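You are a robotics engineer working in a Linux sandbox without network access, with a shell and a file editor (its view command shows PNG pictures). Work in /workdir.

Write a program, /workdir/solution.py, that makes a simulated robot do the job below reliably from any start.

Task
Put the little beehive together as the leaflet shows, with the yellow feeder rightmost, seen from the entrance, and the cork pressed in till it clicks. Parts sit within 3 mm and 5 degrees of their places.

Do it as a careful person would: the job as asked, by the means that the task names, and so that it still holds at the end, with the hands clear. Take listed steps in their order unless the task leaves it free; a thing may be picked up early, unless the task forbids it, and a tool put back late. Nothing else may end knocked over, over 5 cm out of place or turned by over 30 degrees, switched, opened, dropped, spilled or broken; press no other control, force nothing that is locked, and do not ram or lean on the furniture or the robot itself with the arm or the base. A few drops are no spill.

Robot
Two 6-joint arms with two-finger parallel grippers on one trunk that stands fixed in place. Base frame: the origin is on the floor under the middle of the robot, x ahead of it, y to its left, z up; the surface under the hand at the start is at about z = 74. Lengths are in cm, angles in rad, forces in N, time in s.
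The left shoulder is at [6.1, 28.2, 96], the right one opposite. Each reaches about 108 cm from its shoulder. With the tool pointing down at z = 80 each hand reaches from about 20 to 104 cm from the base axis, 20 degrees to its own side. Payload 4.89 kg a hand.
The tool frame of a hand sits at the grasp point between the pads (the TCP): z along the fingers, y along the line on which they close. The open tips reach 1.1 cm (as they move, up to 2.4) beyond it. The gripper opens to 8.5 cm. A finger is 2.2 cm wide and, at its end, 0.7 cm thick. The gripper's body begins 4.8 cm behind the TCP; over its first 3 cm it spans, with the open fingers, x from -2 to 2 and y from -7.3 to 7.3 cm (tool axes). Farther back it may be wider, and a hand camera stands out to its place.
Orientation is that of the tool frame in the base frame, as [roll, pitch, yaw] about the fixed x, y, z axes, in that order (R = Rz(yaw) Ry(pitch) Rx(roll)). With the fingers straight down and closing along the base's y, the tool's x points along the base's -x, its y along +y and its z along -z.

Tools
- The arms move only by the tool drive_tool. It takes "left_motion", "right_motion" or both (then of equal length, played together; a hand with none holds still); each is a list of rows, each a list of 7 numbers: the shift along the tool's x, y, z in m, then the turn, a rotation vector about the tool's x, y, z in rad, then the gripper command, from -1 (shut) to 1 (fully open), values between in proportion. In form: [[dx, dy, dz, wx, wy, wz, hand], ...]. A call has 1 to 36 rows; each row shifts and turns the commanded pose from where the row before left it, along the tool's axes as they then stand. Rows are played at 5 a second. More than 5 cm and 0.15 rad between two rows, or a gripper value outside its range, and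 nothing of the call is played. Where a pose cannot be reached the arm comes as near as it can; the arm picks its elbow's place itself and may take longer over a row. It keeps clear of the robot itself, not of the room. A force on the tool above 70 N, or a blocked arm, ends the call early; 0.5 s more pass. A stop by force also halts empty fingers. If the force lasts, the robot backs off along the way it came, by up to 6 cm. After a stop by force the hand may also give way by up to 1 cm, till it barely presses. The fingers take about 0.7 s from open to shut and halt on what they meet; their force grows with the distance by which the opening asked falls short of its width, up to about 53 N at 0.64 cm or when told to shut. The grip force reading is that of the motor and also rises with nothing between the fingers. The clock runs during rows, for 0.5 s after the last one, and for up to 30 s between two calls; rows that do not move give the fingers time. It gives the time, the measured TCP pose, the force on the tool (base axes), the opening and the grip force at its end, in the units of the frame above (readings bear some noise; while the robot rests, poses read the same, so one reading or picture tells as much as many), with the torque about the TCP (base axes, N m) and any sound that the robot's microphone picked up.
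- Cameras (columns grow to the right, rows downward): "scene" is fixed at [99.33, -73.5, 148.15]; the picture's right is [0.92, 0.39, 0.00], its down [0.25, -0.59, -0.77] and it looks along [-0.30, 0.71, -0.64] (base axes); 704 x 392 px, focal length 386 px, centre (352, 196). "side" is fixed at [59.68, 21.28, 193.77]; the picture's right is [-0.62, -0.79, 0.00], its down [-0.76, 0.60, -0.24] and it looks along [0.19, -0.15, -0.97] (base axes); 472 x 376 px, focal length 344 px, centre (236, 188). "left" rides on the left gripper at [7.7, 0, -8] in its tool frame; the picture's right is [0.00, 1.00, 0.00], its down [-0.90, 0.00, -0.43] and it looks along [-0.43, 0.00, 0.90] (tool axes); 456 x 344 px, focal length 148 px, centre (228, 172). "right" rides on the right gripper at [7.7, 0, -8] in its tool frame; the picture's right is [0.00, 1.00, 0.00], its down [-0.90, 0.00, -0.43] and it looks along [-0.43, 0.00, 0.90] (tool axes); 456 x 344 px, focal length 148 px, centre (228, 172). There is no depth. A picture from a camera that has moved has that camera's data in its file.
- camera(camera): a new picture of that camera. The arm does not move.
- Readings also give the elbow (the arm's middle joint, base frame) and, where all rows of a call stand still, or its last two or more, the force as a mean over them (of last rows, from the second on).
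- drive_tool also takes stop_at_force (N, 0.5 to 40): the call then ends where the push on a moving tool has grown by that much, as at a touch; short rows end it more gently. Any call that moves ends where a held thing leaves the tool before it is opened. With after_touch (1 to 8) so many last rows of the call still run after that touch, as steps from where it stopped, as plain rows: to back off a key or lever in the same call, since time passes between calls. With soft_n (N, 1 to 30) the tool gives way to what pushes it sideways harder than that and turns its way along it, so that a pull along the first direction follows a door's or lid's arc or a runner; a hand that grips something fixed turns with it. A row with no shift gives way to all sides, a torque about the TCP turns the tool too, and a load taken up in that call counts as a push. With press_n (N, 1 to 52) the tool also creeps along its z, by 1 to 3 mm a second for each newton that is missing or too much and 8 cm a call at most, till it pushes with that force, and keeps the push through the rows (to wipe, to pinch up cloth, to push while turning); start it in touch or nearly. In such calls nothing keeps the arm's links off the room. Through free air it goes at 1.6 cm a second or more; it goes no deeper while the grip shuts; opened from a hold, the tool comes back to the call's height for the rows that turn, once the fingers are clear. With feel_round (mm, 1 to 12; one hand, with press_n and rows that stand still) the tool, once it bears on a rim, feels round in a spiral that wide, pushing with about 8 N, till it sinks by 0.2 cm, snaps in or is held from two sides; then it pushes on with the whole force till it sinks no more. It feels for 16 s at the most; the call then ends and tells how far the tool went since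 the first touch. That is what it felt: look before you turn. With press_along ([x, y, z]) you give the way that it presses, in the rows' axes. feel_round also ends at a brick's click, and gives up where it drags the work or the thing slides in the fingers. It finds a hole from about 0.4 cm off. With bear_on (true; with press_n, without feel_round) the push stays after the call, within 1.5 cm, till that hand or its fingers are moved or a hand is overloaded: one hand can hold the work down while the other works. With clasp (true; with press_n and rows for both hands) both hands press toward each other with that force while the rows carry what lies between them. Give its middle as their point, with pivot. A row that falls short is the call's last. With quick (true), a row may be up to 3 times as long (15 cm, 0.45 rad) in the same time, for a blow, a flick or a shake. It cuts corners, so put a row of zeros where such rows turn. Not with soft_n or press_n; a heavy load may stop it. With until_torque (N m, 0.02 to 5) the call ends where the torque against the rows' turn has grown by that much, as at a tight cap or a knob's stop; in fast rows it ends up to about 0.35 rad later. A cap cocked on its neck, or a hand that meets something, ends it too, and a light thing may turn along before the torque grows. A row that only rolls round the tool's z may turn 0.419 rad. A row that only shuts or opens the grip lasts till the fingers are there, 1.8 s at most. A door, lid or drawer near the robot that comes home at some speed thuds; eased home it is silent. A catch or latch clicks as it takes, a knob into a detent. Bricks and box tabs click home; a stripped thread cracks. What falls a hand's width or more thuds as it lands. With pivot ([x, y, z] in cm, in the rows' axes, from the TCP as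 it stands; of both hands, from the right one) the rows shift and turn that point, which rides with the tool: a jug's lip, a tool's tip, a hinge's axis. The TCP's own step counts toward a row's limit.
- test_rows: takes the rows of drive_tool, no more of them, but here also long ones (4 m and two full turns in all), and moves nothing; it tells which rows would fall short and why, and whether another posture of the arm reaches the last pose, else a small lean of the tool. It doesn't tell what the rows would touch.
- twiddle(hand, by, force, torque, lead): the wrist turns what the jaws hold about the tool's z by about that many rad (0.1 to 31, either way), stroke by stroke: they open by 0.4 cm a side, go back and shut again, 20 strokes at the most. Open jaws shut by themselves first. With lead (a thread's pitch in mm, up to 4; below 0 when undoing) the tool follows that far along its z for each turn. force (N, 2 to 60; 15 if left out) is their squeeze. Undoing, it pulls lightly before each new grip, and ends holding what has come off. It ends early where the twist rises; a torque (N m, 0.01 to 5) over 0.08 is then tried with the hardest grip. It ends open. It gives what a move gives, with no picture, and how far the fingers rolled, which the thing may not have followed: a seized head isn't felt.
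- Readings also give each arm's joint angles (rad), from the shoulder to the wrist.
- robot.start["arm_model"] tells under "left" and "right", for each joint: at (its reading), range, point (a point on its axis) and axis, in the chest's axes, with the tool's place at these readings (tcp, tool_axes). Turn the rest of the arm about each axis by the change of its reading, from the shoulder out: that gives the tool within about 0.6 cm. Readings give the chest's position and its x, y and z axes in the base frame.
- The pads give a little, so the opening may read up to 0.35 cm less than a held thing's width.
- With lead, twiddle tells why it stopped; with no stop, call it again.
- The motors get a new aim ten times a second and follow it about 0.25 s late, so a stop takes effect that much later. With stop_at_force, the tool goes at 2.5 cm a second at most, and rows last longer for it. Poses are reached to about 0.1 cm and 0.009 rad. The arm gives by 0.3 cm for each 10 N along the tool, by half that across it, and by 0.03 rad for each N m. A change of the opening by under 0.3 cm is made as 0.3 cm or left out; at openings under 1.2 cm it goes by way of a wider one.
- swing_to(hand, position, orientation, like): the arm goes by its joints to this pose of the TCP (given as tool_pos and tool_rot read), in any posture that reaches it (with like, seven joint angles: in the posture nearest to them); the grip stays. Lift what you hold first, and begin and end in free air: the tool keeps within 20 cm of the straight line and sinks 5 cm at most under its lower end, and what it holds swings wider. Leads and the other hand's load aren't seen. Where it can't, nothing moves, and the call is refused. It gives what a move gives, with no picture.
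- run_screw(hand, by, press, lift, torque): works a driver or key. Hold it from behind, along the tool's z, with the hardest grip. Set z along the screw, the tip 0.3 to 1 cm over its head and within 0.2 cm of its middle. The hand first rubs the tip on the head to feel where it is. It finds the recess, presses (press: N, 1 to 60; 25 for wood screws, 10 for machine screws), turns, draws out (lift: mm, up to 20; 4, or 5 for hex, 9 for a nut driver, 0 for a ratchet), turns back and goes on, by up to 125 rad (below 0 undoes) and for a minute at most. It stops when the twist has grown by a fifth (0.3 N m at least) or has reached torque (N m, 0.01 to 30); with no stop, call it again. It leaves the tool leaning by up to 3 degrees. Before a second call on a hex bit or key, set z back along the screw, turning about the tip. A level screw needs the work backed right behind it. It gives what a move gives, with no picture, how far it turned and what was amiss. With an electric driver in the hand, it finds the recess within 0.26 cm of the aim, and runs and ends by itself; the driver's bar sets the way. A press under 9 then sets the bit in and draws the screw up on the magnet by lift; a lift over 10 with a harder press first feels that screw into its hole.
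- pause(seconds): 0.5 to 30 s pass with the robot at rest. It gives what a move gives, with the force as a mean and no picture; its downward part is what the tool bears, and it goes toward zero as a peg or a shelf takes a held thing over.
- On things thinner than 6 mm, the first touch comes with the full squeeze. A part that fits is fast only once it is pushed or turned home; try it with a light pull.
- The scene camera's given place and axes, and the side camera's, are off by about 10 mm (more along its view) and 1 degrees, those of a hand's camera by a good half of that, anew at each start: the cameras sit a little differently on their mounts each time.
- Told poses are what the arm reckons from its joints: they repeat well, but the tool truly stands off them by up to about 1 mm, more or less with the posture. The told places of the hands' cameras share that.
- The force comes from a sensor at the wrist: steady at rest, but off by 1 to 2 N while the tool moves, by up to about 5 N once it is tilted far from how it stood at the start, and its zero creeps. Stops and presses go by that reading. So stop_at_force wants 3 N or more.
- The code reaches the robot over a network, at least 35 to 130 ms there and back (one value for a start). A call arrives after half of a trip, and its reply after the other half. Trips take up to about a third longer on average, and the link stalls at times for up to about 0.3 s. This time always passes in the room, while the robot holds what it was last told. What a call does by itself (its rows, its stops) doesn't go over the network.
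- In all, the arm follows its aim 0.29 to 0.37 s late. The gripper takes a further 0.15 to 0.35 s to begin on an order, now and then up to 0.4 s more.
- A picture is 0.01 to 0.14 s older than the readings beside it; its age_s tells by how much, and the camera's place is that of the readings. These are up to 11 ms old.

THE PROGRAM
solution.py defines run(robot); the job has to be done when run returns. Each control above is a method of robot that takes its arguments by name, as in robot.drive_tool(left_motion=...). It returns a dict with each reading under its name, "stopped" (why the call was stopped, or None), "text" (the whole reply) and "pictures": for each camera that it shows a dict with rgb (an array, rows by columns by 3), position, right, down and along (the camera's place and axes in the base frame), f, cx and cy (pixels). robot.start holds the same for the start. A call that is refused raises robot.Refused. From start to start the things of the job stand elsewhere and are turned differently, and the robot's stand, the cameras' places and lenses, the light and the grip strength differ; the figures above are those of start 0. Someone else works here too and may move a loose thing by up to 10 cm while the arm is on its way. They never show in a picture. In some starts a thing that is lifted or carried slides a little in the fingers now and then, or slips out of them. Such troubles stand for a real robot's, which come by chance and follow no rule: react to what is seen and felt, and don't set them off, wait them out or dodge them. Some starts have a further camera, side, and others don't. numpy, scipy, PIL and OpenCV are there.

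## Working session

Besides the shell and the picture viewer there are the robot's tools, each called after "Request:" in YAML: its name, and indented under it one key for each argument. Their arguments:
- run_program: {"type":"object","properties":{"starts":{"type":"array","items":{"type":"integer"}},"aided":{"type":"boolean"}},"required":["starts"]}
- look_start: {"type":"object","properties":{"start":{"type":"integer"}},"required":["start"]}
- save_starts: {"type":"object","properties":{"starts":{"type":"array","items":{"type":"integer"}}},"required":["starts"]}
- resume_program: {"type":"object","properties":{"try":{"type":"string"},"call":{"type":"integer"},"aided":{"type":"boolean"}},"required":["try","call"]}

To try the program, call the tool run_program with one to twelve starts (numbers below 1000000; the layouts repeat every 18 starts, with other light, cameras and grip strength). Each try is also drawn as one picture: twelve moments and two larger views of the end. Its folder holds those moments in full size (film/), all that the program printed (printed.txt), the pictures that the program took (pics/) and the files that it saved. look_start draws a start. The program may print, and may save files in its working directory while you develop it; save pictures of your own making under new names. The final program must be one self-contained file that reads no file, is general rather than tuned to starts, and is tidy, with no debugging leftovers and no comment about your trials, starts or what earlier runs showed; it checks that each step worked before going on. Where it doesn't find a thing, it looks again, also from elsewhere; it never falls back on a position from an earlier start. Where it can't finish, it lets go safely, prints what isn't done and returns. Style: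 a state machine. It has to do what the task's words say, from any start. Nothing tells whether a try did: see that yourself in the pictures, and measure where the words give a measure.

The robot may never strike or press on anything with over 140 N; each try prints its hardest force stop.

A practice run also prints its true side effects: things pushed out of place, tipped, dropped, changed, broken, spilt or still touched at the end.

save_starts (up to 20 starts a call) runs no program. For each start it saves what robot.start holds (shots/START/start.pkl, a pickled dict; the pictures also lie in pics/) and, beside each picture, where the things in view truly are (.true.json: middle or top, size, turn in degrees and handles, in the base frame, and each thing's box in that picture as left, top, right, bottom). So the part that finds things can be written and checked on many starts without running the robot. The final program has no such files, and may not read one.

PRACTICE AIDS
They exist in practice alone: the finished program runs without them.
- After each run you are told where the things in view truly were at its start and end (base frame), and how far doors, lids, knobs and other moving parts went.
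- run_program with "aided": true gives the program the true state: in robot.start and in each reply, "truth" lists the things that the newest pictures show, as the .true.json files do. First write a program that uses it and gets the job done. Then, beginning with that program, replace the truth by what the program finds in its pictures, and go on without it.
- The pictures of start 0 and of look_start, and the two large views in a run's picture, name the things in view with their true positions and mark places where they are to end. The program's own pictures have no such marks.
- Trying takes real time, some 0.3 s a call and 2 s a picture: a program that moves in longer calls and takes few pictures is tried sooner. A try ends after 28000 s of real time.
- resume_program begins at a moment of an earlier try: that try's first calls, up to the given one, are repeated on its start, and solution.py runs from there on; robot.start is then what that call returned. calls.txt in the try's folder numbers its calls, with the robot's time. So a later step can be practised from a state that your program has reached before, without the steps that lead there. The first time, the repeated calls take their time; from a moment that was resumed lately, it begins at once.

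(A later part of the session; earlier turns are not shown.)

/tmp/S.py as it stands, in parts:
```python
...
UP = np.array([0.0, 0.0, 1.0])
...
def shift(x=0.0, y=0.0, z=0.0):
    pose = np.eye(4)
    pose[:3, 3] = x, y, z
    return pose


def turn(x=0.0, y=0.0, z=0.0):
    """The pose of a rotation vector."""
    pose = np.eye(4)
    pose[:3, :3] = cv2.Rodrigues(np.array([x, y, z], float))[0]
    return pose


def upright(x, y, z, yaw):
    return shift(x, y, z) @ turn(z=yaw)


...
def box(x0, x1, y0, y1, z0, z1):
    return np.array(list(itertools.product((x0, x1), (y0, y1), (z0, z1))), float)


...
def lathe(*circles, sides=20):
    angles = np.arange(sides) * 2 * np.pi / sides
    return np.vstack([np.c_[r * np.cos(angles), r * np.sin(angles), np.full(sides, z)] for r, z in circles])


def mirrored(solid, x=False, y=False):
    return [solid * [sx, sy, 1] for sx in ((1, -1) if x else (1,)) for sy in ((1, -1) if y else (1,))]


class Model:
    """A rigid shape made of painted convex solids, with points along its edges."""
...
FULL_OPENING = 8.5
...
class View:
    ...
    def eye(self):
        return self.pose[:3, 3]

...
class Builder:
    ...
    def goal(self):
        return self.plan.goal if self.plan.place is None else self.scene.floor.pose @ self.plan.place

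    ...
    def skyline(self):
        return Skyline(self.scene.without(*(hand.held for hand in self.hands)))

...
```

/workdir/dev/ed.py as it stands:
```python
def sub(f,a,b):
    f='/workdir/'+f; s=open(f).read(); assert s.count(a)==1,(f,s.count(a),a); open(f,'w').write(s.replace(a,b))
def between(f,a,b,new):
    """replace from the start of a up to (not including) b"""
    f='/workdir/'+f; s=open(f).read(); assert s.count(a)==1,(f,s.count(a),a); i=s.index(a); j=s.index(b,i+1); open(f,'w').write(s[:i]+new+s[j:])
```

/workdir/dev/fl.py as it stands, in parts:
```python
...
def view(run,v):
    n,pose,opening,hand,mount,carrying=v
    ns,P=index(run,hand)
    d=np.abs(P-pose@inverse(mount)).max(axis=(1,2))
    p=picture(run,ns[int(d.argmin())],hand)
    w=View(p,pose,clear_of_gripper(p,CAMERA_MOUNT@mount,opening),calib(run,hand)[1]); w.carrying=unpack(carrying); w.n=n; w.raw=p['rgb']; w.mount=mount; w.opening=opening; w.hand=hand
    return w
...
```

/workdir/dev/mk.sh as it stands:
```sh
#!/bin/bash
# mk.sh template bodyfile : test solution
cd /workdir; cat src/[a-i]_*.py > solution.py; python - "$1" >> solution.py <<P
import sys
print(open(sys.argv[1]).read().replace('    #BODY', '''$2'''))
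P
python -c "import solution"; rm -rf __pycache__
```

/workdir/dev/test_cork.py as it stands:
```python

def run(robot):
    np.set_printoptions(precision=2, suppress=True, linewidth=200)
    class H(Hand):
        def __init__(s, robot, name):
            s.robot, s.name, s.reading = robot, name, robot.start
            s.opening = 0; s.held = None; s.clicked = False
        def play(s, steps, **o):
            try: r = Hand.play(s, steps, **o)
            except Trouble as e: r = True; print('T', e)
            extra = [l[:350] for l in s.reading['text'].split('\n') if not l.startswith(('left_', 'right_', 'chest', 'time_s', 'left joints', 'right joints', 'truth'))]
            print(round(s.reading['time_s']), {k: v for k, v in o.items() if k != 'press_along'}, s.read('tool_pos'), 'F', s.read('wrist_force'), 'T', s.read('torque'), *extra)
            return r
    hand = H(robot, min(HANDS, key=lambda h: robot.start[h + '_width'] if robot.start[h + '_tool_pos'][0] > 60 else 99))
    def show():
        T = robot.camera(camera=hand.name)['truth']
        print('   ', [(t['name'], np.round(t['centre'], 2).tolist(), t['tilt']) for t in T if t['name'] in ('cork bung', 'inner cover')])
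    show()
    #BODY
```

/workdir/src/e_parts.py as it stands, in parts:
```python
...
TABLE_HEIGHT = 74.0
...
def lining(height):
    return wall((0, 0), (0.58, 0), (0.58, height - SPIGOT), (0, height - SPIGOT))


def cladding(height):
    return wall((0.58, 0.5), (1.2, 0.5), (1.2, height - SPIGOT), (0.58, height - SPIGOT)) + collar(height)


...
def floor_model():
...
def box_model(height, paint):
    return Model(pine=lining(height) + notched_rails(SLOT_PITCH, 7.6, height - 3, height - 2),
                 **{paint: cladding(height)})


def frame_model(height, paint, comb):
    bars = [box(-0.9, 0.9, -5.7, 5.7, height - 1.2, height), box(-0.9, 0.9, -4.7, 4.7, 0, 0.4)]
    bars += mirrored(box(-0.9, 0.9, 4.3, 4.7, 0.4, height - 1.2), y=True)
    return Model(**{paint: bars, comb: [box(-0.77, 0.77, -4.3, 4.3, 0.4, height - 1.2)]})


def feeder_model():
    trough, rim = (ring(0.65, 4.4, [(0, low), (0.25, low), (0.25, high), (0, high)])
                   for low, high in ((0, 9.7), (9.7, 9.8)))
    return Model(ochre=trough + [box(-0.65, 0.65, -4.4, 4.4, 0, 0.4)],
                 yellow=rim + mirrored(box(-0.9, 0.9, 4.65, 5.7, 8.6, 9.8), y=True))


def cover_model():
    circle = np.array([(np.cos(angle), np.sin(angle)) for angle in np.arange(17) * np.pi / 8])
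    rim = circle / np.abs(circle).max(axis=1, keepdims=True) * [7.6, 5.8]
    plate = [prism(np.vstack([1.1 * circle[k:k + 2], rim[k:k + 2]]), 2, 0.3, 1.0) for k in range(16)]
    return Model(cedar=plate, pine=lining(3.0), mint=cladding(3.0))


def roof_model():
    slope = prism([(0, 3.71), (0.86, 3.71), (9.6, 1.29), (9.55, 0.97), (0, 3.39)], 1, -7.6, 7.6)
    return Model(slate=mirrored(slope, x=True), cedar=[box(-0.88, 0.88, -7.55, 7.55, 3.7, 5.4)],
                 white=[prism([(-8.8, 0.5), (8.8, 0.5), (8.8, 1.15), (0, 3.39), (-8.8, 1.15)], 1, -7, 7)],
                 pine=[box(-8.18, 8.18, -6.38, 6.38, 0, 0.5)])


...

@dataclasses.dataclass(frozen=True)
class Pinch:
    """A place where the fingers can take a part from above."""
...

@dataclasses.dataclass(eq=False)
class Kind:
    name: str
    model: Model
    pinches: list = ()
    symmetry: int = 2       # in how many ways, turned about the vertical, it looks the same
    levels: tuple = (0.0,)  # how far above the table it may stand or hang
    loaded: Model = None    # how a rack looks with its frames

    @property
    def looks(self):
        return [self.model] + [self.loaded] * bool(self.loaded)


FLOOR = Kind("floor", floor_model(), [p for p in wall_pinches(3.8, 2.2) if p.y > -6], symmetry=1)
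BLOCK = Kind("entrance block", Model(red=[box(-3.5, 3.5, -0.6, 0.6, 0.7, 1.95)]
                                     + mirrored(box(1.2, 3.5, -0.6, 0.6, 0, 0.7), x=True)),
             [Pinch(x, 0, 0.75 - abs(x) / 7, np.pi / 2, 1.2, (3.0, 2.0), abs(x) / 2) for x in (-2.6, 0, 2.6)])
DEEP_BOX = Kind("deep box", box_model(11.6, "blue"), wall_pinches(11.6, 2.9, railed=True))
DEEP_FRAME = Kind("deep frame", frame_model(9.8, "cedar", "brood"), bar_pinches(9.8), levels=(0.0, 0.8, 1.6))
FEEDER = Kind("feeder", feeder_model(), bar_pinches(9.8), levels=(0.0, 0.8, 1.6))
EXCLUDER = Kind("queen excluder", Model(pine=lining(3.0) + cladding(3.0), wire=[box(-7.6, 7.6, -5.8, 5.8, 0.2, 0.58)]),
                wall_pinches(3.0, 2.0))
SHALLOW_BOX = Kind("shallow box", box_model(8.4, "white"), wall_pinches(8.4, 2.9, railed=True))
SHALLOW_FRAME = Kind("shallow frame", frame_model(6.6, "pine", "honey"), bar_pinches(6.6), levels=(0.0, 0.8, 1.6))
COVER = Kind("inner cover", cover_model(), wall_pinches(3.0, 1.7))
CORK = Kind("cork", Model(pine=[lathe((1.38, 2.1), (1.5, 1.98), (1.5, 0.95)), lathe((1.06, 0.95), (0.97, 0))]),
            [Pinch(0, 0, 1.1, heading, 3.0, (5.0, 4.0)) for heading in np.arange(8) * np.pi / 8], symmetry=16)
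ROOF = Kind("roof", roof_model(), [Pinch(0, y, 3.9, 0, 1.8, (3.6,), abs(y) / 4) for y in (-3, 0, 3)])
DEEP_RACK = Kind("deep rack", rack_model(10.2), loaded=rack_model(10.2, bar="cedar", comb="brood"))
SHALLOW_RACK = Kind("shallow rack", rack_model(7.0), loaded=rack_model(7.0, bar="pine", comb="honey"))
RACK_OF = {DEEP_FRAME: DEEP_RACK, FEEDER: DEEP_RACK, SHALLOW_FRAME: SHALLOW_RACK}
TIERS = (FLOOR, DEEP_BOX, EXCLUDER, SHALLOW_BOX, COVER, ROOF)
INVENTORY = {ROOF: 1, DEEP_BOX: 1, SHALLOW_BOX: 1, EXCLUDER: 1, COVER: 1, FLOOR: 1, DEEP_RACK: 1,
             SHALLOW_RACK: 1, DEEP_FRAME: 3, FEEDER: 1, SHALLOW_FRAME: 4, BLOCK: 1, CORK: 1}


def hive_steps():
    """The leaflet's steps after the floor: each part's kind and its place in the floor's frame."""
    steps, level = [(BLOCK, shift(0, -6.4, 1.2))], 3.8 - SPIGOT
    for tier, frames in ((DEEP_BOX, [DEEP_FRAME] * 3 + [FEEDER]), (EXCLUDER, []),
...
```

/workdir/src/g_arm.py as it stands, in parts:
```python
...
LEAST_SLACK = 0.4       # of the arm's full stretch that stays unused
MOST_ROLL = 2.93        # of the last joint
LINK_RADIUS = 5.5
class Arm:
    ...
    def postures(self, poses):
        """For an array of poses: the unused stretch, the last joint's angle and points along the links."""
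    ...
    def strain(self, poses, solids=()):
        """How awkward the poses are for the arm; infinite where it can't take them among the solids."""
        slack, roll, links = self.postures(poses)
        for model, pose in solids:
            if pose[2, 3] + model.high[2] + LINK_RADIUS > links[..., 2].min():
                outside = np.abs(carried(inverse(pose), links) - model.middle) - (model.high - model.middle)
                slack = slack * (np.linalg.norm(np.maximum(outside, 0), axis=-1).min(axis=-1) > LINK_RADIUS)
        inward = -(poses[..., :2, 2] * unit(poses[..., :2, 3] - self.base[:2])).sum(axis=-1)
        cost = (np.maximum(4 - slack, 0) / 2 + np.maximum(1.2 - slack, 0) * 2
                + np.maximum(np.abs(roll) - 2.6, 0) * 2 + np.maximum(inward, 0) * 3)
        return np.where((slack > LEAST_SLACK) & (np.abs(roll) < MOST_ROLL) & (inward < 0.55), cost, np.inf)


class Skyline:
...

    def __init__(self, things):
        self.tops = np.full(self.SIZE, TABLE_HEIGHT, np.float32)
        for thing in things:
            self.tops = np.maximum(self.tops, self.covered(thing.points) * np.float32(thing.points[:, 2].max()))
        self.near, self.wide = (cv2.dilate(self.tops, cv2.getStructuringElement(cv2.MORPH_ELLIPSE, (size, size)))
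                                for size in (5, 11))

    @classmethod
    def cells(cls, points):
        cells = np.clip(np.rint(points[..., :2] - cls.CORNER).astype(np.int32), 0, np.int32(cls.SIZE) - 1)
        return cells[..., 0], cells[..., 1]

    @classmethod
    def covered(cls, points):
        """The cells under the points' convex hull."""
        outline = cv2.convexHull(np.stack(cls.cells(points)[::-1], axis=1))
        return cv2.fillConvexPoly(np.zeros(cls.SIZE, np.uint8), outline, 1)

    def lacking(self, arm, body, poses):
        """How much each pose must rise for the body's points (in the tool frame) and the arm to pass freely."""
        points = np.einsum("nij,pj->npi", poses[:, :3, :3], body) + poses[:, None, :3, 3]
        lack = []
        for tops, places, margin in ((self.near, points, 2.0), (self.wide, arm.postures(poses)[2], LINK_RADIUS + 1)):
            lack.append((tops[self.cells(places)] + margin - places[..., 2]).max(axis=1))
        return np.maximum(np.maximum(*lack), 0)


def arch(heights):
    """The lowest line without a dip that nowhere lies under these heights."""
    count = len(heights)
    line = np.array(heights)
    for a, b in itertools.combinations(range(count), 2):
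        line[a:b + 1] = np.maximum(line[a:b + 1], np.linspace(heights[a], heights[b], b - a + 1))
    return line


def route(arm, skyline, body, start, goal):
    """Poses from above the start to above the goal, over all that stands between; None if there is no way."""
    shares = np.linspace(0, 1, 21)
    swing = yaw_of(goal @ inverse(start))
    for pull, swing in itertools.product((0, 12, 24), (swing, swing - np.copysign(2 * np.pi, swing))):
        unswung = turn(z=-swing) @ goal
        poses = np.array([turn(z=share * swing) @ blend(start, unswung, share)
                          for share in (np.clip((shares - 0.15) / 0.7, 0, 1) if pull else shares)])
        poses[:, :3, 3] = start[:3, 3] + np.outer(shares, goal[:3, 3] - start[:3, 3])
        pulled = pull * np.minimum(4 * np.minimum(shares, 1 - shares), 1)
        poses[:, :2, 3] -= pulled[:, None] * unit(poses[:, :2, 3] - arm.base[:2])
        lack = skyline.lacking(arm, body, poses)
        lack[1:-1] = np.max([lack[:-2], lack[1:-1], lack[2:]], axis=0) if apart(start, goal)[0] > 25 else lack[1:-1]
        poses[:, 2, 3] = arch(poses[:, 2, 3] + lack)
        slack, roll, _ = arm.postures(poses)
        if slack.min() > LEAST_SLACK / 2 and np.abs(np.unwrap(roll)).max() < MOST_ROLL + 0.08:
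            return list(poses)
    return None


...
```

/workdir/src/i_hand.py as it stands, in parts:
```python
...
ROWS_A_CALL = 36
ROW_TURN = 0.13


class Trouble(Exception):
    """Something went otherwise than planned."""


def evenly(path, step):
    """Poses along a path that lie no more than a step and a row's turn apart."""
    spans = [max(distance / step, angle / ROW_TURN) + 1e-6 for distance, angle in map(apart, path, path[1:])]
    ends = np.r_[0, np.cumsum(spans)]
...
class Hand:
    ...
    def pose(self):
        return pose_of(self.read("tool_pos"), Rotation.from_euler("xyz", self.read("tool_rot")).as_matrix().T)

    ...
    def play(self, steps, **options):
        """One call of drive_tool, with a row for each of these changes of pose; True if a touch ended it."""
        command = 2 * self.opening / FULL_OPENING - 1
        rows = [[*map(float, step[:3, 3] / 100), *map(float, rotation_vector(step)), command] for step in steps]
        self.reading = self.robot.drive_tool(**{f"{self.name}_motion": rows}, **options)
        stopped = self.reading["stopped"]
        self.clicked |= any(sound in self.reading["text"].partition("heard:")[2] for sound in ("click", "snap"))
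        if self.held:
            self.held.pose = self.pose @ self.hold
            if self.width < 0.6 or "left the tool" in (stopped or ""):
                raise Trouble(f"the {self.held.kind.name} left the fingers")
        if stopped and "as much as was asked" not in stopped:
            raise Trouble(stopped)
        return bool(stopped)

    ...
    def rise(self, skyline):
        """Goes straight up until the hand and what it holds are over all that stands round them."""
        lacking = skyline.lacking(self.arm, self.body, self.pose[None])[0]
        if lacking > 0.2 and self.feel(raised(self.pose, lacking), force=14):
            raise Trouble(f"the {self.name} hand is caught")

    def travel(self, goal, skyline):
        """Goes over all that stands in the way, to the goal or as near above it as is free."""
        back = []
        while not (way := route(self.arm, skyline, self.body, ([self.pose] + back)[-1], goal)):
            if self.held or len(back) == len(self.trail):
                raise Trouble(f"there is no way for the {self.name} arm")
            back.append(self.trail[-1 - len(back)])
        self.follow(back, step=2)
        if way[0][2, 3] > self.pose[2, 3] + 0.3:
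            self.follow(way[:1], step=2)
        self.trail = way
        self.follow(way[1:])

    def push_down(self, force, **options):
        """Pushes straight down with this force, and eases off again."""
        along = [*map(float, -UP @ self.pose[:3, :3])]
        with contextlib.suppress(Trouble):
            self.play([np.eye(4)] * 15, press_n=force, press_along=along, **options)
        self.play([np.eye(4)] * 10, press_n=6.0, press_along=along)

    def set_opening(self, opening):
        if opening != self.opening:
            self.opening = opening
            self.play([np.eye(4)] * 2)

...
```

Request:
resume_program:
  try: "013_start58"
  call: 431
  aided: true

```text
start 58: the program ran to its end; ended at 733 s after 11 calls; force stops 0; side effects: bh cork is still touched; picture: runs/021_start58/film.png
truly, at the start (base frame, cm): hive floor middle [97.9, -2.5, 75.9], turned -24.0 degrees; entrance block middle [72.2, 6.9, 75.0], turned -155.0 degrees; deep hive box middle [102.8, 42.7, 79.8], turned 118.0 degrees; deep frame middle [65.8, 37.5, 80.5], turned 7.0 degrees; deep frame middle [74.3, 38.5, 80.5], turned 7.0 degrees; deep frame middle [78.6, 39.0, 80.5], turned 7.0 degrees; frame feeder middle [70.1, 38.0, 80.5], turned 7.0 degrees; queen excluder middle [71.0, 18.5, 75.5], turned 0.0 degrees; shallow hive box middle [98.1, -40.2, 78.2], turned 151.0 degrees; shallow frame middle [66.5, -36.3, 78.9], turned -3.0 degrees; shallow frame middle [70.8, -36.6, 78.9], turned -3.0 degrees; shallow frame middle [93.0, -20.7, 77.3], turned -32.0 degrees; shallow frame middle [79.4, -37.1, 78.9], turned -3.0 degrees; inner cover middle [93.8, 20.4, 75.5], turned 1.0 degrees; hive roof middle [72.6, -18.6, 76.7], turned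 -1.0 degrees; cork bung middle [79.2, -4.9, 75.1], turned 135.0 degrees
truly, at the end (base frame, cm): hive floor middle [71.9, -0.5, 75.9], turned 180.0 degrees; entrance block middle [71.9, 4.5, 76.2], turned -180.0 degrees; deep hive box middle [71.8, -1.9, 83.0], turned 0.0 degrees; queen excluder middle [71.9, -1.9, 89.8], turned 0.0 degrees; shallow hive box middle [71.9, -1.8, 94.9], turned -180.0 degrees; shallow frame middle [66.7, -1.9, 95.0], turned 0.0 degrees; shallow frame middle [77.2, -1.8, 95.0], turned 0.0 degrees; shallow frame middle [73.7, -1.9, 95.0], turned 0.0 degrees; inner cover middle [71.9, -1.9, 103.0], turned 0.0 degrees; hive roof middle [72.6, -18.6, 76.7], turned -1.0 degrees; cork bung middle [71.8, -2.0, 103.3], turned 155.0 degrees; tall frame holder middle [72.2, 38.3, 79.6], turned 7.0 degrees
    [('inner cover', [71.8, -2.0, 100.1], 0), ('cork bung', [72.1, -1.9, 100.6], 0)]
720 {'stop_at_force': 5} [ 70.65  -1.92 103.33] F [ 0.2 -1.5 -1.1] T [ 0.19 -0.1   0.1 ] stopped in row 4 (right hand): the force on the tool changed by as much as was asked; the commanded pose now lies on the row's line, as far along as the tool got
    [('inner cover', [71.8, -2.0, 100.1], 0), ('cork bung', [72.1, -1.9, 100.6], 0)]
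724 {'press_n': 52, 'soft_n': 2} [ 69.98  -1.89 102.11] F [-7.9 -4.2 49.6] T [ 0.14 -0.73  0.08]
[-3.14  0.7   3.13]
    [('inner cover', [71.9, -2.0, 100.1], 0), ('cork bung', [71.9, -1.9, 100.3], 17)]
728 {'press_n': 6, 'soft_n': 2} [ 70.08  -1.92 102.24] F [-0.2 -1.8  6.9] T [ 0.2  -0.46  0.17]
[-3.14  0.62 -3.14]
    [('inner cover', [71.9, -1.9, 100.1], 0), ('cork bung', [71.8, -1.9, 100.3], 9)]
730 {'stop_at_force': 14} [ 70.05  -1.93 103.24] F [ 0.1 -2.1 -3.2] T [ 0.22 -0.17  0.12]
    [('inner cover', [71.9, -1.9, 101.1], 0), ('cork bung', [71.7, -1.9, 101.3], 9)]
732 {'stop_at_force': 14} [ 70.09  -1.95 105.16] F [ 0.1 -1.7 -3.4] T [ 0.18 -0.16  0.1 ]
    [('inner cover', [71.9, -1.9, 103.0], 0), ('cork bung', [71.8, -2.0, 103.3], 9)]
```

Request:
resume_program:
  try: "013_start48"
  call: 414
  aided: true

```text
start 48: the program ran to its end; ended at 646 s after 7 calls; force stops 0; side effects: bh cork is still touched; picture: runs/022_start48/film.png
truly, at the start (base frame, cm): hive floor middle [83.5, 10.0, 75.9], turned -90.0 degrees; entrance block middle [66.6, 3.0, 75.0], turned -8.0 degrees; deep hive box middle [100.3, 56.1, 79.8], turned -31.0 degrees; deep frame middle [66.8, 48.6, 80.5], turned 19.0 degrees; deep frame middle [74.9, 51.4, 80.5], turned 19.0 degrees; deep frame middle [79.0, 52.7, 80.5], turned 19.0 degrees; frame feeder middle [70.8, 50.0, 80.5], turned 19.0 degrees; queen excluder middle [73.3, 29.4, 75.5], turned -1.0 degrees; shallow hive box middle [98.5, -33.8, 78.2], turned -177.0 degrees; shallow frame middle [91.0, -10.8, 77.3], turned -92.0 degrees; shallow frame middle [75.5, -31.4, 78.9], turned 16.0 degrees; shallow frame middle [61.8, -25.1, 77.3], turned 177.0 degrees; shallow frame middle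 [83.7, -29.0, 78.9], turned 16.0 degrees; inner cover middle [93.6, 31.4, 75.5], turned 85.0 degrees; hive roof middle [73.3, -9.3, 76.7], turned 0.0 degrees; cork bung middle [96.3, 8.0, 75.1], turned -69.0 degrees
truly, at the end (base frame, cm): hive floor middle [83.5, 10.0, 75.9], turned -90.0 degrees; entrance block middle [78.6, 10.0, 76.2], turned -90.0 degrees; deep hive box middle [85.0, 10.1, 83.0], turned -90.0 degrees; queen excluder middle [85.0, 10.1, 89.8], turned -90.0 degrees; shallow hive box middle [85.0, 10.1, 94.9], turned -90.0 degrees; inner cover middle [84.9, 10.1, 100.1], turned 90.0 degrees; hive roof middle [73.3, -9.3, 76.7], turned 0.0 degrees; cork bung middle [84.9, 10.1, 99.9], turned -69.0 degrees; low frame holder middle [77.5, -30.8, 78.0], turned 16.0 degrees; leaflet middle [120.2, -9.4, 87.3], turned -91.0 degrees
    [('inner cover', [84.9, 10.1, 100.1], 0), ('cork bung', [84.9, 10.1, 100.5], 0)]
638 {'stop_at_force': 5} [ 84.61  10.38 103.04] F [-0.4 -0.4  0.7] T [ 0.06 -0.06  0.04] stopped in row 4 (left hand): the force on the tool changed by as much as was asked; the commanded pose now lies on the row's line, as far along as the tool got
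    [('inner cover', [84.9, 10.1, 100.1], 0), ('cork bung', [84.9, 10.1, 100.5], 0)]
642 {'press_n': 52, 'soft_n': 2} [ 84.57  10.43 102.45] F [-0.4 -0.6 51.3] T [-0.11 -0.09  0.06] heard: snap
[ 3.14 -0.22 -0.79]
    [('inner cover', [84.9, 10.1, 100.1], 0), ('cork bung', [84.9, 10.1, 99.9], 0)]
646 {'press_n': 6, 'soft_n': 2} [ 84.6   10.4  102.48] F [ 0.2 -0.9  6.5] T [-0.08 -0.01  0.02]
[ 3.14 -0.2  -0.79]
    [('inner cover', [84.9, 10.1, 100.1], 0), ('cork bung', [84.9, 10.1, 99.9], 0)]
```

```bash
cd /workdir && dev/mk.sh dev/test_cork.py "    hand.feel(raised(hand.pose,-1.5),5,0.2); show()
    along = [*map(float, -UP @ hand.pose[:3, :3])]
    for f in (52, 6, 52, 6):
        hand.play([np.eye(4)] * 15, press_n=f, press_along=along, soft_n=2); print(hand.read('tool_rot')); show()
    for s in (1, -1):
      if not hand.clicked:
        along = [*map(float, -UP @ hand.pose[:3, :3])]
        hand.play([np.eye(4)]*8+[turn(y=s*0.03)] * 7 + [turn(y=-s*0.03)] * 7, press_n=52, press_along=along, pivot=[0.6,0,2.6]); print(hand.read('tool_rot')); show()
        hand.play([np.eye(4)] * 15, press_n=6, press_along=along, soft_n=2); print(hand.read('tool_rot')); show()"
```

```text
(no output)
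```

Request:
resume_program:
  try: "013_start58"
  call: 431
  aided: true

```text
start 58: the program ran to its end; ended at 745 s after 15 calls; force stops 0; side effects: bh cover is still touched; bh cork is still touched; picture: runs/023_start58/film.png
truly, at the start (base frame, cm): hive floor middle [97.9, -2.5, 75.9], turned -24.0 degrees; entrance block middle [72.2, 6.9, 75.0], turned -155.0 degrees; deep hive box middle [102.8, 42.7, 79.8], turned 118.0 degrees; deep frame middle [65.8, 37.5, 80.5], turned 7.0 degrees; deep frame middle [74.3, 38.5, 80.5], turned 7.0 degrees; deep frame middle [78.6, 39.0, 80.5], turned 7.0 degrees; frame feeder middle [70.1, 38.0, 80.5], turned 7.0 degrees; queen excluder middle [71.0, 18.5, 75.5], turned 0.0 degrees; shallow hive box middle [98.1, -40.2, 78.2], turned 151.0 degrees; shallow frame middle [66.5, -36.3, 78.9], turned -3.0 degrees; shallow frame middle [70.8, -36.6, 78.9], turned -3.0 degrees; shallow frame middle [93.0, -20.7, 77.3], turned -32.0 degrees; shallow frame middle [79.4, -37.1, 78.9], turned -3.0 degrees; inner cover middle [93.8, 20.4, 75.5], turned 1.0 degrees; hive roof middle [72.6, -18.6, 76.7], turned -1.0 degrees; cork bung middle [79.2, -4.9, 75.1], turned 135.0 degrees
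truly, at the end (base frame, cm): hive floor middle [71.9, -0.5, 75.9], turned 180.0 degrees; entrance block middle [72.0, 4.5, 76.2], turned -180.0 degrees; deep hive box middle [71.8, -1.9, 83.0], turned 0.0 degrees; queen excluder middle [71.9, -1.8, 89.8], turned 0.0 degrees; shallow hive box middle [71.9, -1.8, 94.9], turned -180.0 degrees; inner cover middle [72.0, -1.9, 100.1], turned 0.0 degrees; hive roof middle [72.6, -18.6, 76.7], turned -1.0 degrees; cork bung middle [71.8, -2.0, 100.3], turned 154.0 degrees; tall frame holder middle [72.2, 38.3, 79.6], turned 7.0 degrees; low frame holder middle [72.9, -36.7, 78.0], turned -3.0 degrees
    [('inner cover', [71.8, -2.0, 100.1], 0), ('cork bung', [72.1, -1.9, 100.6], 0)]
720 {'stop_at_force': 5} [ 70.65  -1.92 103.33] F [ 0.2 -1.5 -1.1] T [ 0.19 -0.1   0.1 ] stopped in row 4 (right hand): the force on the tool changed by as much as was asked; the commanded pose now lies on the row's line, as far along as the tool got
    [('inner cover', [71.8, -2.0, 100.1], 0), ('cork bung', [72.1, -1.9, 100.6], 0)]
724 {'press_n': 52, 'soft_n': 2} [ 69.98  -1.89 102.11] F [-7.9 -4.2 49.6] T [ 0.14 -0.73  0.08]
[-3.14  0.7   3.13]
    [('inner cover', [71.9, -2.0, 100.1], 0), ('cork bung', [71.9, -1.9, 100.3], 17)]
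728 {'press_n': 6, 'soft_n': 2} [ 70.08  -1.92 102.24] F [-0.2 -1.8  6.9] T [ 0.2  -0.46  0.17]
[-3.14  0.62 -3.14]
    [('inner cover', [71.9, -1.9, 100.1], 0), ('cork bung', [71.8, -1.9, 100.3], 9)]
732 {'press_n': 52, 'soft_n': 2} [ 70.01  -1.93 102.12] F [-4.1 -1.7 51.6] T [ 0.04 -0.43  0.19]
[3.14 0.65 3.14]
    [('inner cover', [72.0, -1.9, 100.1], 0), ('cork bung', [71.8, -1.9, 100.3], 11)]
735 {'press_n': 6, 'soft_n': 2} [ 70.1   -1.95 102.2 ] F [-0.3 -1.6  5.8] T [ 0.17 -0.3   0.17]
[3.13 0.62 3.14]
    [('inner cover', [72.0, -1.9, 100.1], 0), ('cork bung', [71.8, -1.9, 100.3], 10)]
741 {'press_n': 52, 'pivot': [0.6, 0, 2.6]} [ 70.03  -1.93 102.11] F [ 1.7 -4.1 50.6] T [-0.35 -0.24  0.23] heard: snap
[3.13 0.64 3.12]
    [('inner cover', [72.0, -1.9, 100.1], 0), ('cork bung', [71.8, -1.9, 100.2], 11)]
744 {'press_n': 6, 'soft_n': 2} [ 70.1   -2.03 102.25] F [ 1.2 -4.1  7.1] T [-0.15 -0.23  0.13]
[3.09 0.61 3.1 ]
    [('inner cover', [72.0, -1.9, 100.1], 0), ('cork bung', [71.8, -2.0, 100.3], 10)]
```

```bash
cd /workdir && dev/mk.sh dev/test_cork.py "    hand.opening = 5.0
    T = [t for t in robot.camera(camera='right')['truth'] if t['name'] == 'cork bung'][0]; x, y, z = T['centre']
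    aim = tool_down(x, y, z + 0.05, 1.57) @ shift(z=-tip_length(3.0))
    hand.follow([raised(hand.pose, 1), raised(aim, 4)]); hand.feel(aim); hand.set_opening(0); show()
    along = [*map(float, -UP @ hand.pose[:3, :3])]
    for f in (52, 6):
        hand.play([np.eye(4)] * 15, press_n=f, press_along=along, soft_n=2); print(hand.read('tool_rot')); show()
    hand.set_opening(5); hand.feel(raised(hand.pose, 3)); show()"
```

```text
(no output)
```

Request:
resume_program:
  try: "013_start58"
  call: 444
  aided: true

```text
start 58: the program ran to its end; ended at 786 s after 13 calls; force stops 0; side effects: none; picture: runs/024_start58/film.png
truly, at the start (base frame, cm): hive floor middle [97.9, -2.5, 75.9], turned -24.0 degrees; entrance block middle [72.2, 6.9, 75.0], turned -155.0 degrees; deep hive box middle [102.8, 42.7, 79.8], turned 118.0 degrees; deep frame middle [65.8, 37.5, 80.5], turned 7.0 degrees; deep frame middle [74.3, 38.5, 80.5], turned 7.0 degrees; deep frame middle [78.6, 39.0, 80.5], turned 7.0 degrees; frame feeder middle [70.1, 38.0, 80.5], turned 7.0 degrees; queen excluder middle [71.0, 18.5, 75.5], turned 0.0 degrees; shallow hive box middle [98.1, -40.2, 78.2], turned 151.0 degrees; shallow frame middle [66.5, -36.3, 78.9], turned -3.0 degrees; shallow frame middle [70.8, -36.6, 78.9], turned -3.0 degrees; shallow frame middle [93.0, -20.7, 77.3], turned -32.0 degrees; shallow frame middle [79.4, -37.1, 78.9], turned -3.0 degrees; inner cover middle [93.8, 20.4, 75.5], turned 1.0 degrees; hive roof middle [72.6, -18.6, 76.7], turned -1.0 degrees; cork bung middle [79.2, -4.9, 75.1], turned 135.0 degrees
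truly, at the end (base frame, cm): hive floor middle [72.1, -0.5, 75.9], turned 180.0 degrees; entrance block middle [72.1, 4.5, 76.2], turned -180.0 degrees; deep hive box middle [72.1, -2.0, 83.0], turned 1.0 degrees; queen excluder middle [72.2, -1.9, 89.8], turned 1.0 degrees; shallow hive box middle [72.3, -1.9, 94.9], turned -179.0 degrees; inner cover middle [72.4, -2.0, 100.1], turned 1.0 degrees; hive roof middle [72.6, -18.6, 76.7], turned -1.0 degrees; cork bung middle [72.4, -2.0, 100.0], turned 159.0 degrees; tall frame holder middle [72.2, 38.3, 79.6], turned 7.0 degrees; low frame holder middle [72.9, -36.7, 78.0], turned -3.0 degrees
    [('inner cover', [72.4, -2.0, 100.1], 0), ('cork bung', [72.1, -2.0, 100.5], 13)]
769 {} [ 72.03  -2.02 106.95] F [-0.7 -0.2 -1. ] T [ 0.01 -0.09  0.  ]
772 {'stop_at_force': 5.0} [ 72.13  -2.04 102.96] F [-0.8 -0.4 -1. ] T [ 0.06 -0.11  0.01]
774 {} [ 72.05  -2.04 102.97] F [-2.8  0.6 -0.7] T [-0.07  0.    0.01]
    [('inner cover', [72.4, -2.0, 100.1], 0), ('cork bung', [72.2, -2.0, 100.5], 13)]
778 {'press_n': 52, 'soft_n': 2} [ 72.37  -2.05 101.97] F [ 0.8 -0.3 53. ] T [-0.08  0.16  0.02] heard: snap
[-3.14  0.   -1.57]
    [('inner cover', [72.4, -2.0, 100.1], 0), ('cork bung', [72.4, -2.0, 99.9], 0)]
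781 {'press_n': 6, 'soft_n': 2} [ 72.36  -2.05 101.98] F [1.  0.4 6.5] T [-0.13  0.05  0.03]
[-3.14  0.   -1.57]
    [('inner cover', [72.4, -2.0, 100.1], 0), ('cork bung', [72.4, -2.0, 99.9], 0)]
784 {} [ 72.37  -2.05 101.98] F [-0.8  0.6 -0.3] T [-0.1  -0.09  0.01]
786 {'stop_at_force': 5.0} [ 72.29  -2.05 104.58] F [-0.3 -0.2 -1.1] T [ 0.01 -0.04 -0.02]
    [('inner cover', [72.4, -2.0, 100.1], 0), ('cork bung', [72.4, -2.0, 100.0], 0)]
```

```bash
cd /workdir
cp -r src /tmp/src_ctx5 && python - <<'E'
import sys; sys.path.insert(0,'dev')
from ed import *
f='src/e_parts.py'
between(f,'@dataclasses.dataclass(frozen=True)\nclass Pinch:','DEEP_RACK = ','''@dataclasses.dataclass(eq=False)
class Pinch:
    """A place where the fingers can take a part."""
    tips: np.ndarray    # the pose between their tips: they close along its x, and its z points toward the wrist
    width: float
    openings: tuple     # for going down over it, the preferred one first
    drawback: float = 0.0
    leans: tuple = tuple(np.radians(np.arange(-50, 51, 10)))    # about the line on which they close


def turning_pinches(height, pinches):
    """These pinches at a slant, from above and from below: they give a fallen part a quarter turn."""
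    return [Pinch(flip @ pinch.tips, pinch.width, pinch.openings, 2.0, (-np.pi / 4, np.pi / 4))
            for pinch in pinches for flip in (np.eye(4), shift(z=height) @ turn(x=np.pi))]


def wall_pinches(height, depth, long_wall=1.2):
    ends = [Pinch(shift(side * 8.2, y, height - depth), 1.2, (3.0, 2.0), abs(y) / 5)
            for side in (-1, 1) for y in (-3.3, 0, 3.3)]
    return ends + [Pinch(upright(x, side * (7 - long_wall / 2), height - depth, np.pi / 2), long_wall,
                         (long_wall + 1.8, long_wall + 0.8), abs(x) / 5 + 0.7 * (long_wall - 1.2))
                   for side in (-1, 1) for x in (-3.5, 0, 3.5)]


def box_pinches(height):
    return wall_pinches(height, 2.9, long_wall=1.9) + turning_pinches(height, wall_pinches(height, 1.7))


def frame_pinches(height):
    """By the top bar; and for a frame that lies flat, by a lug or, if it is low enough, from top to bottom."""
    bar = [Pinch(shift(0, y, height - depth), 1.8, (3.4, 2.8, 2.2), abs(y) / 5 + 1.5 - depth)
           for depth in (1.5, 1.0) for y in (-3.6, 3.6, -1.8, 1.8, 0)]
    flat = []
    for face, end in itertools.product((-1, 1), repeat=2):
        on_table = shift(-0.8 * face) @ turn(y=face * np.pi / 2)
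        flat += [Pinch(shift(0, end * (4.92 + 1.1 * np.cos(lean)), height - 0.6) @ on_table @ shift(z=1.1 * np.sin(lean))
                       @ turn(x=-end * lean), 1.2, (3.0, 2.2), 4 + 2 * lean, (0,)) for lean in (0.3, 0.45, 0.6)]
        if height < FULL_OPENING - 1.5:
            flat.append(Pinch(shift(0, end * 2.5, height / 2) @ on_table, height, (height + 1.6, height + 0.8), 0, (-0.8, 0.8)))
    return bar + turning_pinches(height, bar[:2]) + flat


def block_pinches():
    ends = [Pinch(shift(0, y, 1.95 - 1.8), 7.0, (8.4,)) for y in (-0.35, 0.35)]
    return [Pinch(upright(x, 0, 0.75 - abs(x) / 7, np.pi / 2), 1.2, (3.0, 2.0), abs(x) / 2)
            for x in (-2.6, 0, 2.6)] + turning_pinches(1.95, ends)


def cork_pinches():
    headings = [turn(z=angle) for angle in np.arange(8) * np.pi / 8]
    aside = [Pinch(heading @ shift(0, y, 0.15), 3.0, (5.0, 4.0)) for heading in headings for y in (-0.5, 0.5)]
    return [Pinch(heading @ shift(z=1.1), 3.0, (5.0, 4.0), leans=Pinch.leans[2:-2])
            for heading in headings] + turning_pinches(2.1, aside)


@dataclasses.dataclass(eq=False)
class Kind:
    name: str
    model: Model
    pinches: list = ()
    symmetry: int = 2       # in how many ways, turned about the vertical, it looks the same
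    levels: tuple = (0.0,)  # how far above the table it may stand or hang
    loaded: Model = None    # how a rack looks with its frames

    @property
    def looks(self):
        return [self.model] + [self.loaded] * bool(self.loaded)


FRAME_LEVELS = (0.0, 0.8, 1.6)
FLOOR = Kind("floor", floor_model(), [pinch for pinch in wall_pinches(3.8, 2.2) if pinch.tips[1, 3] > -6], symmetry=1)
BLOCK = Kind("entrance block", Model(red=[box(-3.5, 3.5, -0.6, 0.6, 0.7, 1.95)]
                                     + mirrored(box(1.2, 3.5, -0.6, 0.6, 0, 0.7), x=True)), block_pinches())
DEEP_BOX = Kind("deep box", box_model(11.6, "blue"), box_pinches(11.6))
DEEP_FRAME = Kind("deep frame", frame_model(9.8, "cedar", "brood"), frame_pinches(9.8), levels=FRAME_LEVELS)
FEEDER = Kind("feeder", feeder_model(), frame_pinches(9.8), levels=FRAME_LEVELS)
EXCLUDER = Kind("queen excluder", Model(pine=lining(3.0) + cladding(3.0), wire=[box(-7.6, 7.6, -5.8, 5.8, 0.2, 0.58)]),
                wall_pinches(3.0, 2.0))
SHALLOW_BOX = Kind("shallow box", box_model(8.4, "white"), box_pinches(8.4))
SHALLOW_FRAME = Kind("shallow frame", frame_model(6.6, "pine", "honey"), frame_pinches(6.6), levels=FRAME_LEVELS)
COVER = Kind("inner cover", cover_model(), wall_pinches(3.0, 1.7))
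CORK = Kind("cork", Model(pine=[lathe((1.38, 2.1), (1.5, 1.98), (1.5, 0.95)), lathe((1.06, 0.95), (0.97, 0))]),
            cork_pinches(), symmetry=16)
ROOF = Kind("roof", roof_model(), [Pinch(shift(0, y, 3.9), 1.8, (3.6,), abs(y) / 4) for y in (-3, 0, 3)])
''')
sub(f,'1.95 - 1.8','0.15')

f='src/g_arm.py'
sub(f,'''        cost = (np.maximum(4 - slack, 0) / 2 + np.maximum(1.2 - slack, 0) * 2
                + np.maximum(np.abs(roll) - 2.6, 0) * 2 + np.maximum(inward, 0) * 3)
        return np.where((slack > LEAST_SLACK) & (np.abs(roll) < MOST_ROLL) & (inward < 0.55), cost, np.inf)
''','''        flatness = np.maximum(poses[..., 2, 2] + 0.64, 0)
        cost = (np.maximum(4 - slack, 0) / 2 + np.maximum(1.2 - slack, 0) * 2 + np.maximum(np.abs(roll) - 2.6, 0) * 2
                + np.maximum(inward, 0) * 3 + flatness * (2 + 12 * (1 + inward)))
        from_above = (poses[..., 2, 2] < -0.2) & (np.abs(poses[..., 2, 1]) < 0.75) & (inward < 0.55)
        return np.where((slack > LEAST_SLACK) & (np.abs(roll) < MOST_ROLL) & from_above, cost, np.inf)
''')
between(f,'    def __init__(self, things):\n        self.tops','    @classmethod\n    def cells','''    def __init__(self, things):
        self.tops = np.full(self.SIZE, TABLE_HEIGHT, np.float32)
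        for thing in things:
            self.tops = np.maximum(self.tops, self.covered(thing.points) * np.float32(thing.points[:, 2].max()))
        self.front = min(thing.points[:, 0].min() for thing in things) if things else 0
        self.grown = {room: cv2.dilate(self.tops, cv2.getStructuringElement(cv2.MORPH_ELLIPSE, (2 * room + 1,) * 2))
                      for room in (1, 2, 4, 5)}

''')
between(f,'    def lacking(self','def arch','''    def lacking(self, arm, body, poses, room=2):
        """How much each pose must rise for the body's points (in the tool frame) and the arm to pass with this room."""
        points = np.einsum("nij,pj->npi", poses[:, :3, :3], body) + poses[:, None, :3, 3]
        lack = []
        for grown, places, margin in ((room, points, 2.0), (room + 3, arm.postures(poses)[2], LINK_RADIUS + 1)):
            lack.append((self.grown[grown][self.cells(places)] + margin - places[..., 2]).max(axis=1))
        return np.maximum(np.maximum(*lack), 0)


''')
sub(f,'def route(arm, skyline, body, start, goal):','def route(arm, skyline, body, start, goal, room=2):')
sub(f,'''        lack = skyline.lacking(arm, body, poses)
''','''        poses[:, 0, 3] = np.maximum(poses[:, 0, 3], min(skyline.front + 6, start[0, 3], goal[0, 3]))
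        lack = skyline.lacking(arm, body, poses, room)
''')
sub(f,'if slack.min() > LEAST_SLACK / 2 and','if slack[int(lack[0] < 0.3):].min() > room * LEAST_SLACK / 4 and')

f='src/i_hand.py'
sub(f,'self.pose[None])[0]\n','self.pose[None], room=1)[0]\n')
sub(f,'''        while not (way := route(self.arm, skyline, self.body, ([self.pose] + back)[-1], goal)):
''','''        while not (way := self.way(([self.pose] + back)[-1], goal, skyline)):
''')
sub(f,'''    def travel(self, goal, skyline):''','''    def way(self, start, goal, skyline):
        return route(self.arm, skyline, self.body, start, goal) or route(self.arm, skyline, self.body, start, goal, room=1)

    def travel(self, goal, skyline):''')
between(f,'    def push_down(','    def set_opening','''    def push_down(self, force, **options):
        """Pushes straight down with this force, and eases off again."""
        along = [*map(float, -UP @ self.pose[:3, :3])]
        with contextlib.suppress(Trouble):
            self.play([np.eye(4)] * 15, press_n=force, press_along=along, **options)
        self.play([np.eye(4)] * 10, press_n=6.0, press_along=along, soft_n=SOFT_FORCE)

''')
sub(f,'ROW_TURN = 0.13\n','ROW_TURN = 0.13\nSOFT_FORCE = 2.0        # from which a pushing hand gives way sideways\n')
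sub(f,'''            if self.width < 0.6 or "left the tool" in (stopped or ""):
                raise Trouble(f"the {self.held.kind.name} left the fingers")
''','''            if self.width < 0.6 or "left the tool" in (stopped or ""):
                lost, self.held = self.held, None
                raise Trouble(f"the {lost.kind.name} left the fingers", lost)
''')
sub(f,'''    """Something went otherwise than planned."""
''','''    """Something went otherwise than planned."""

    def __init__(self, message, lost=None):
        super().__init__(message)
        self.lost = lost        # a thing that is no longer where it was thought to be
''')
E
```

```text
(no output)
```

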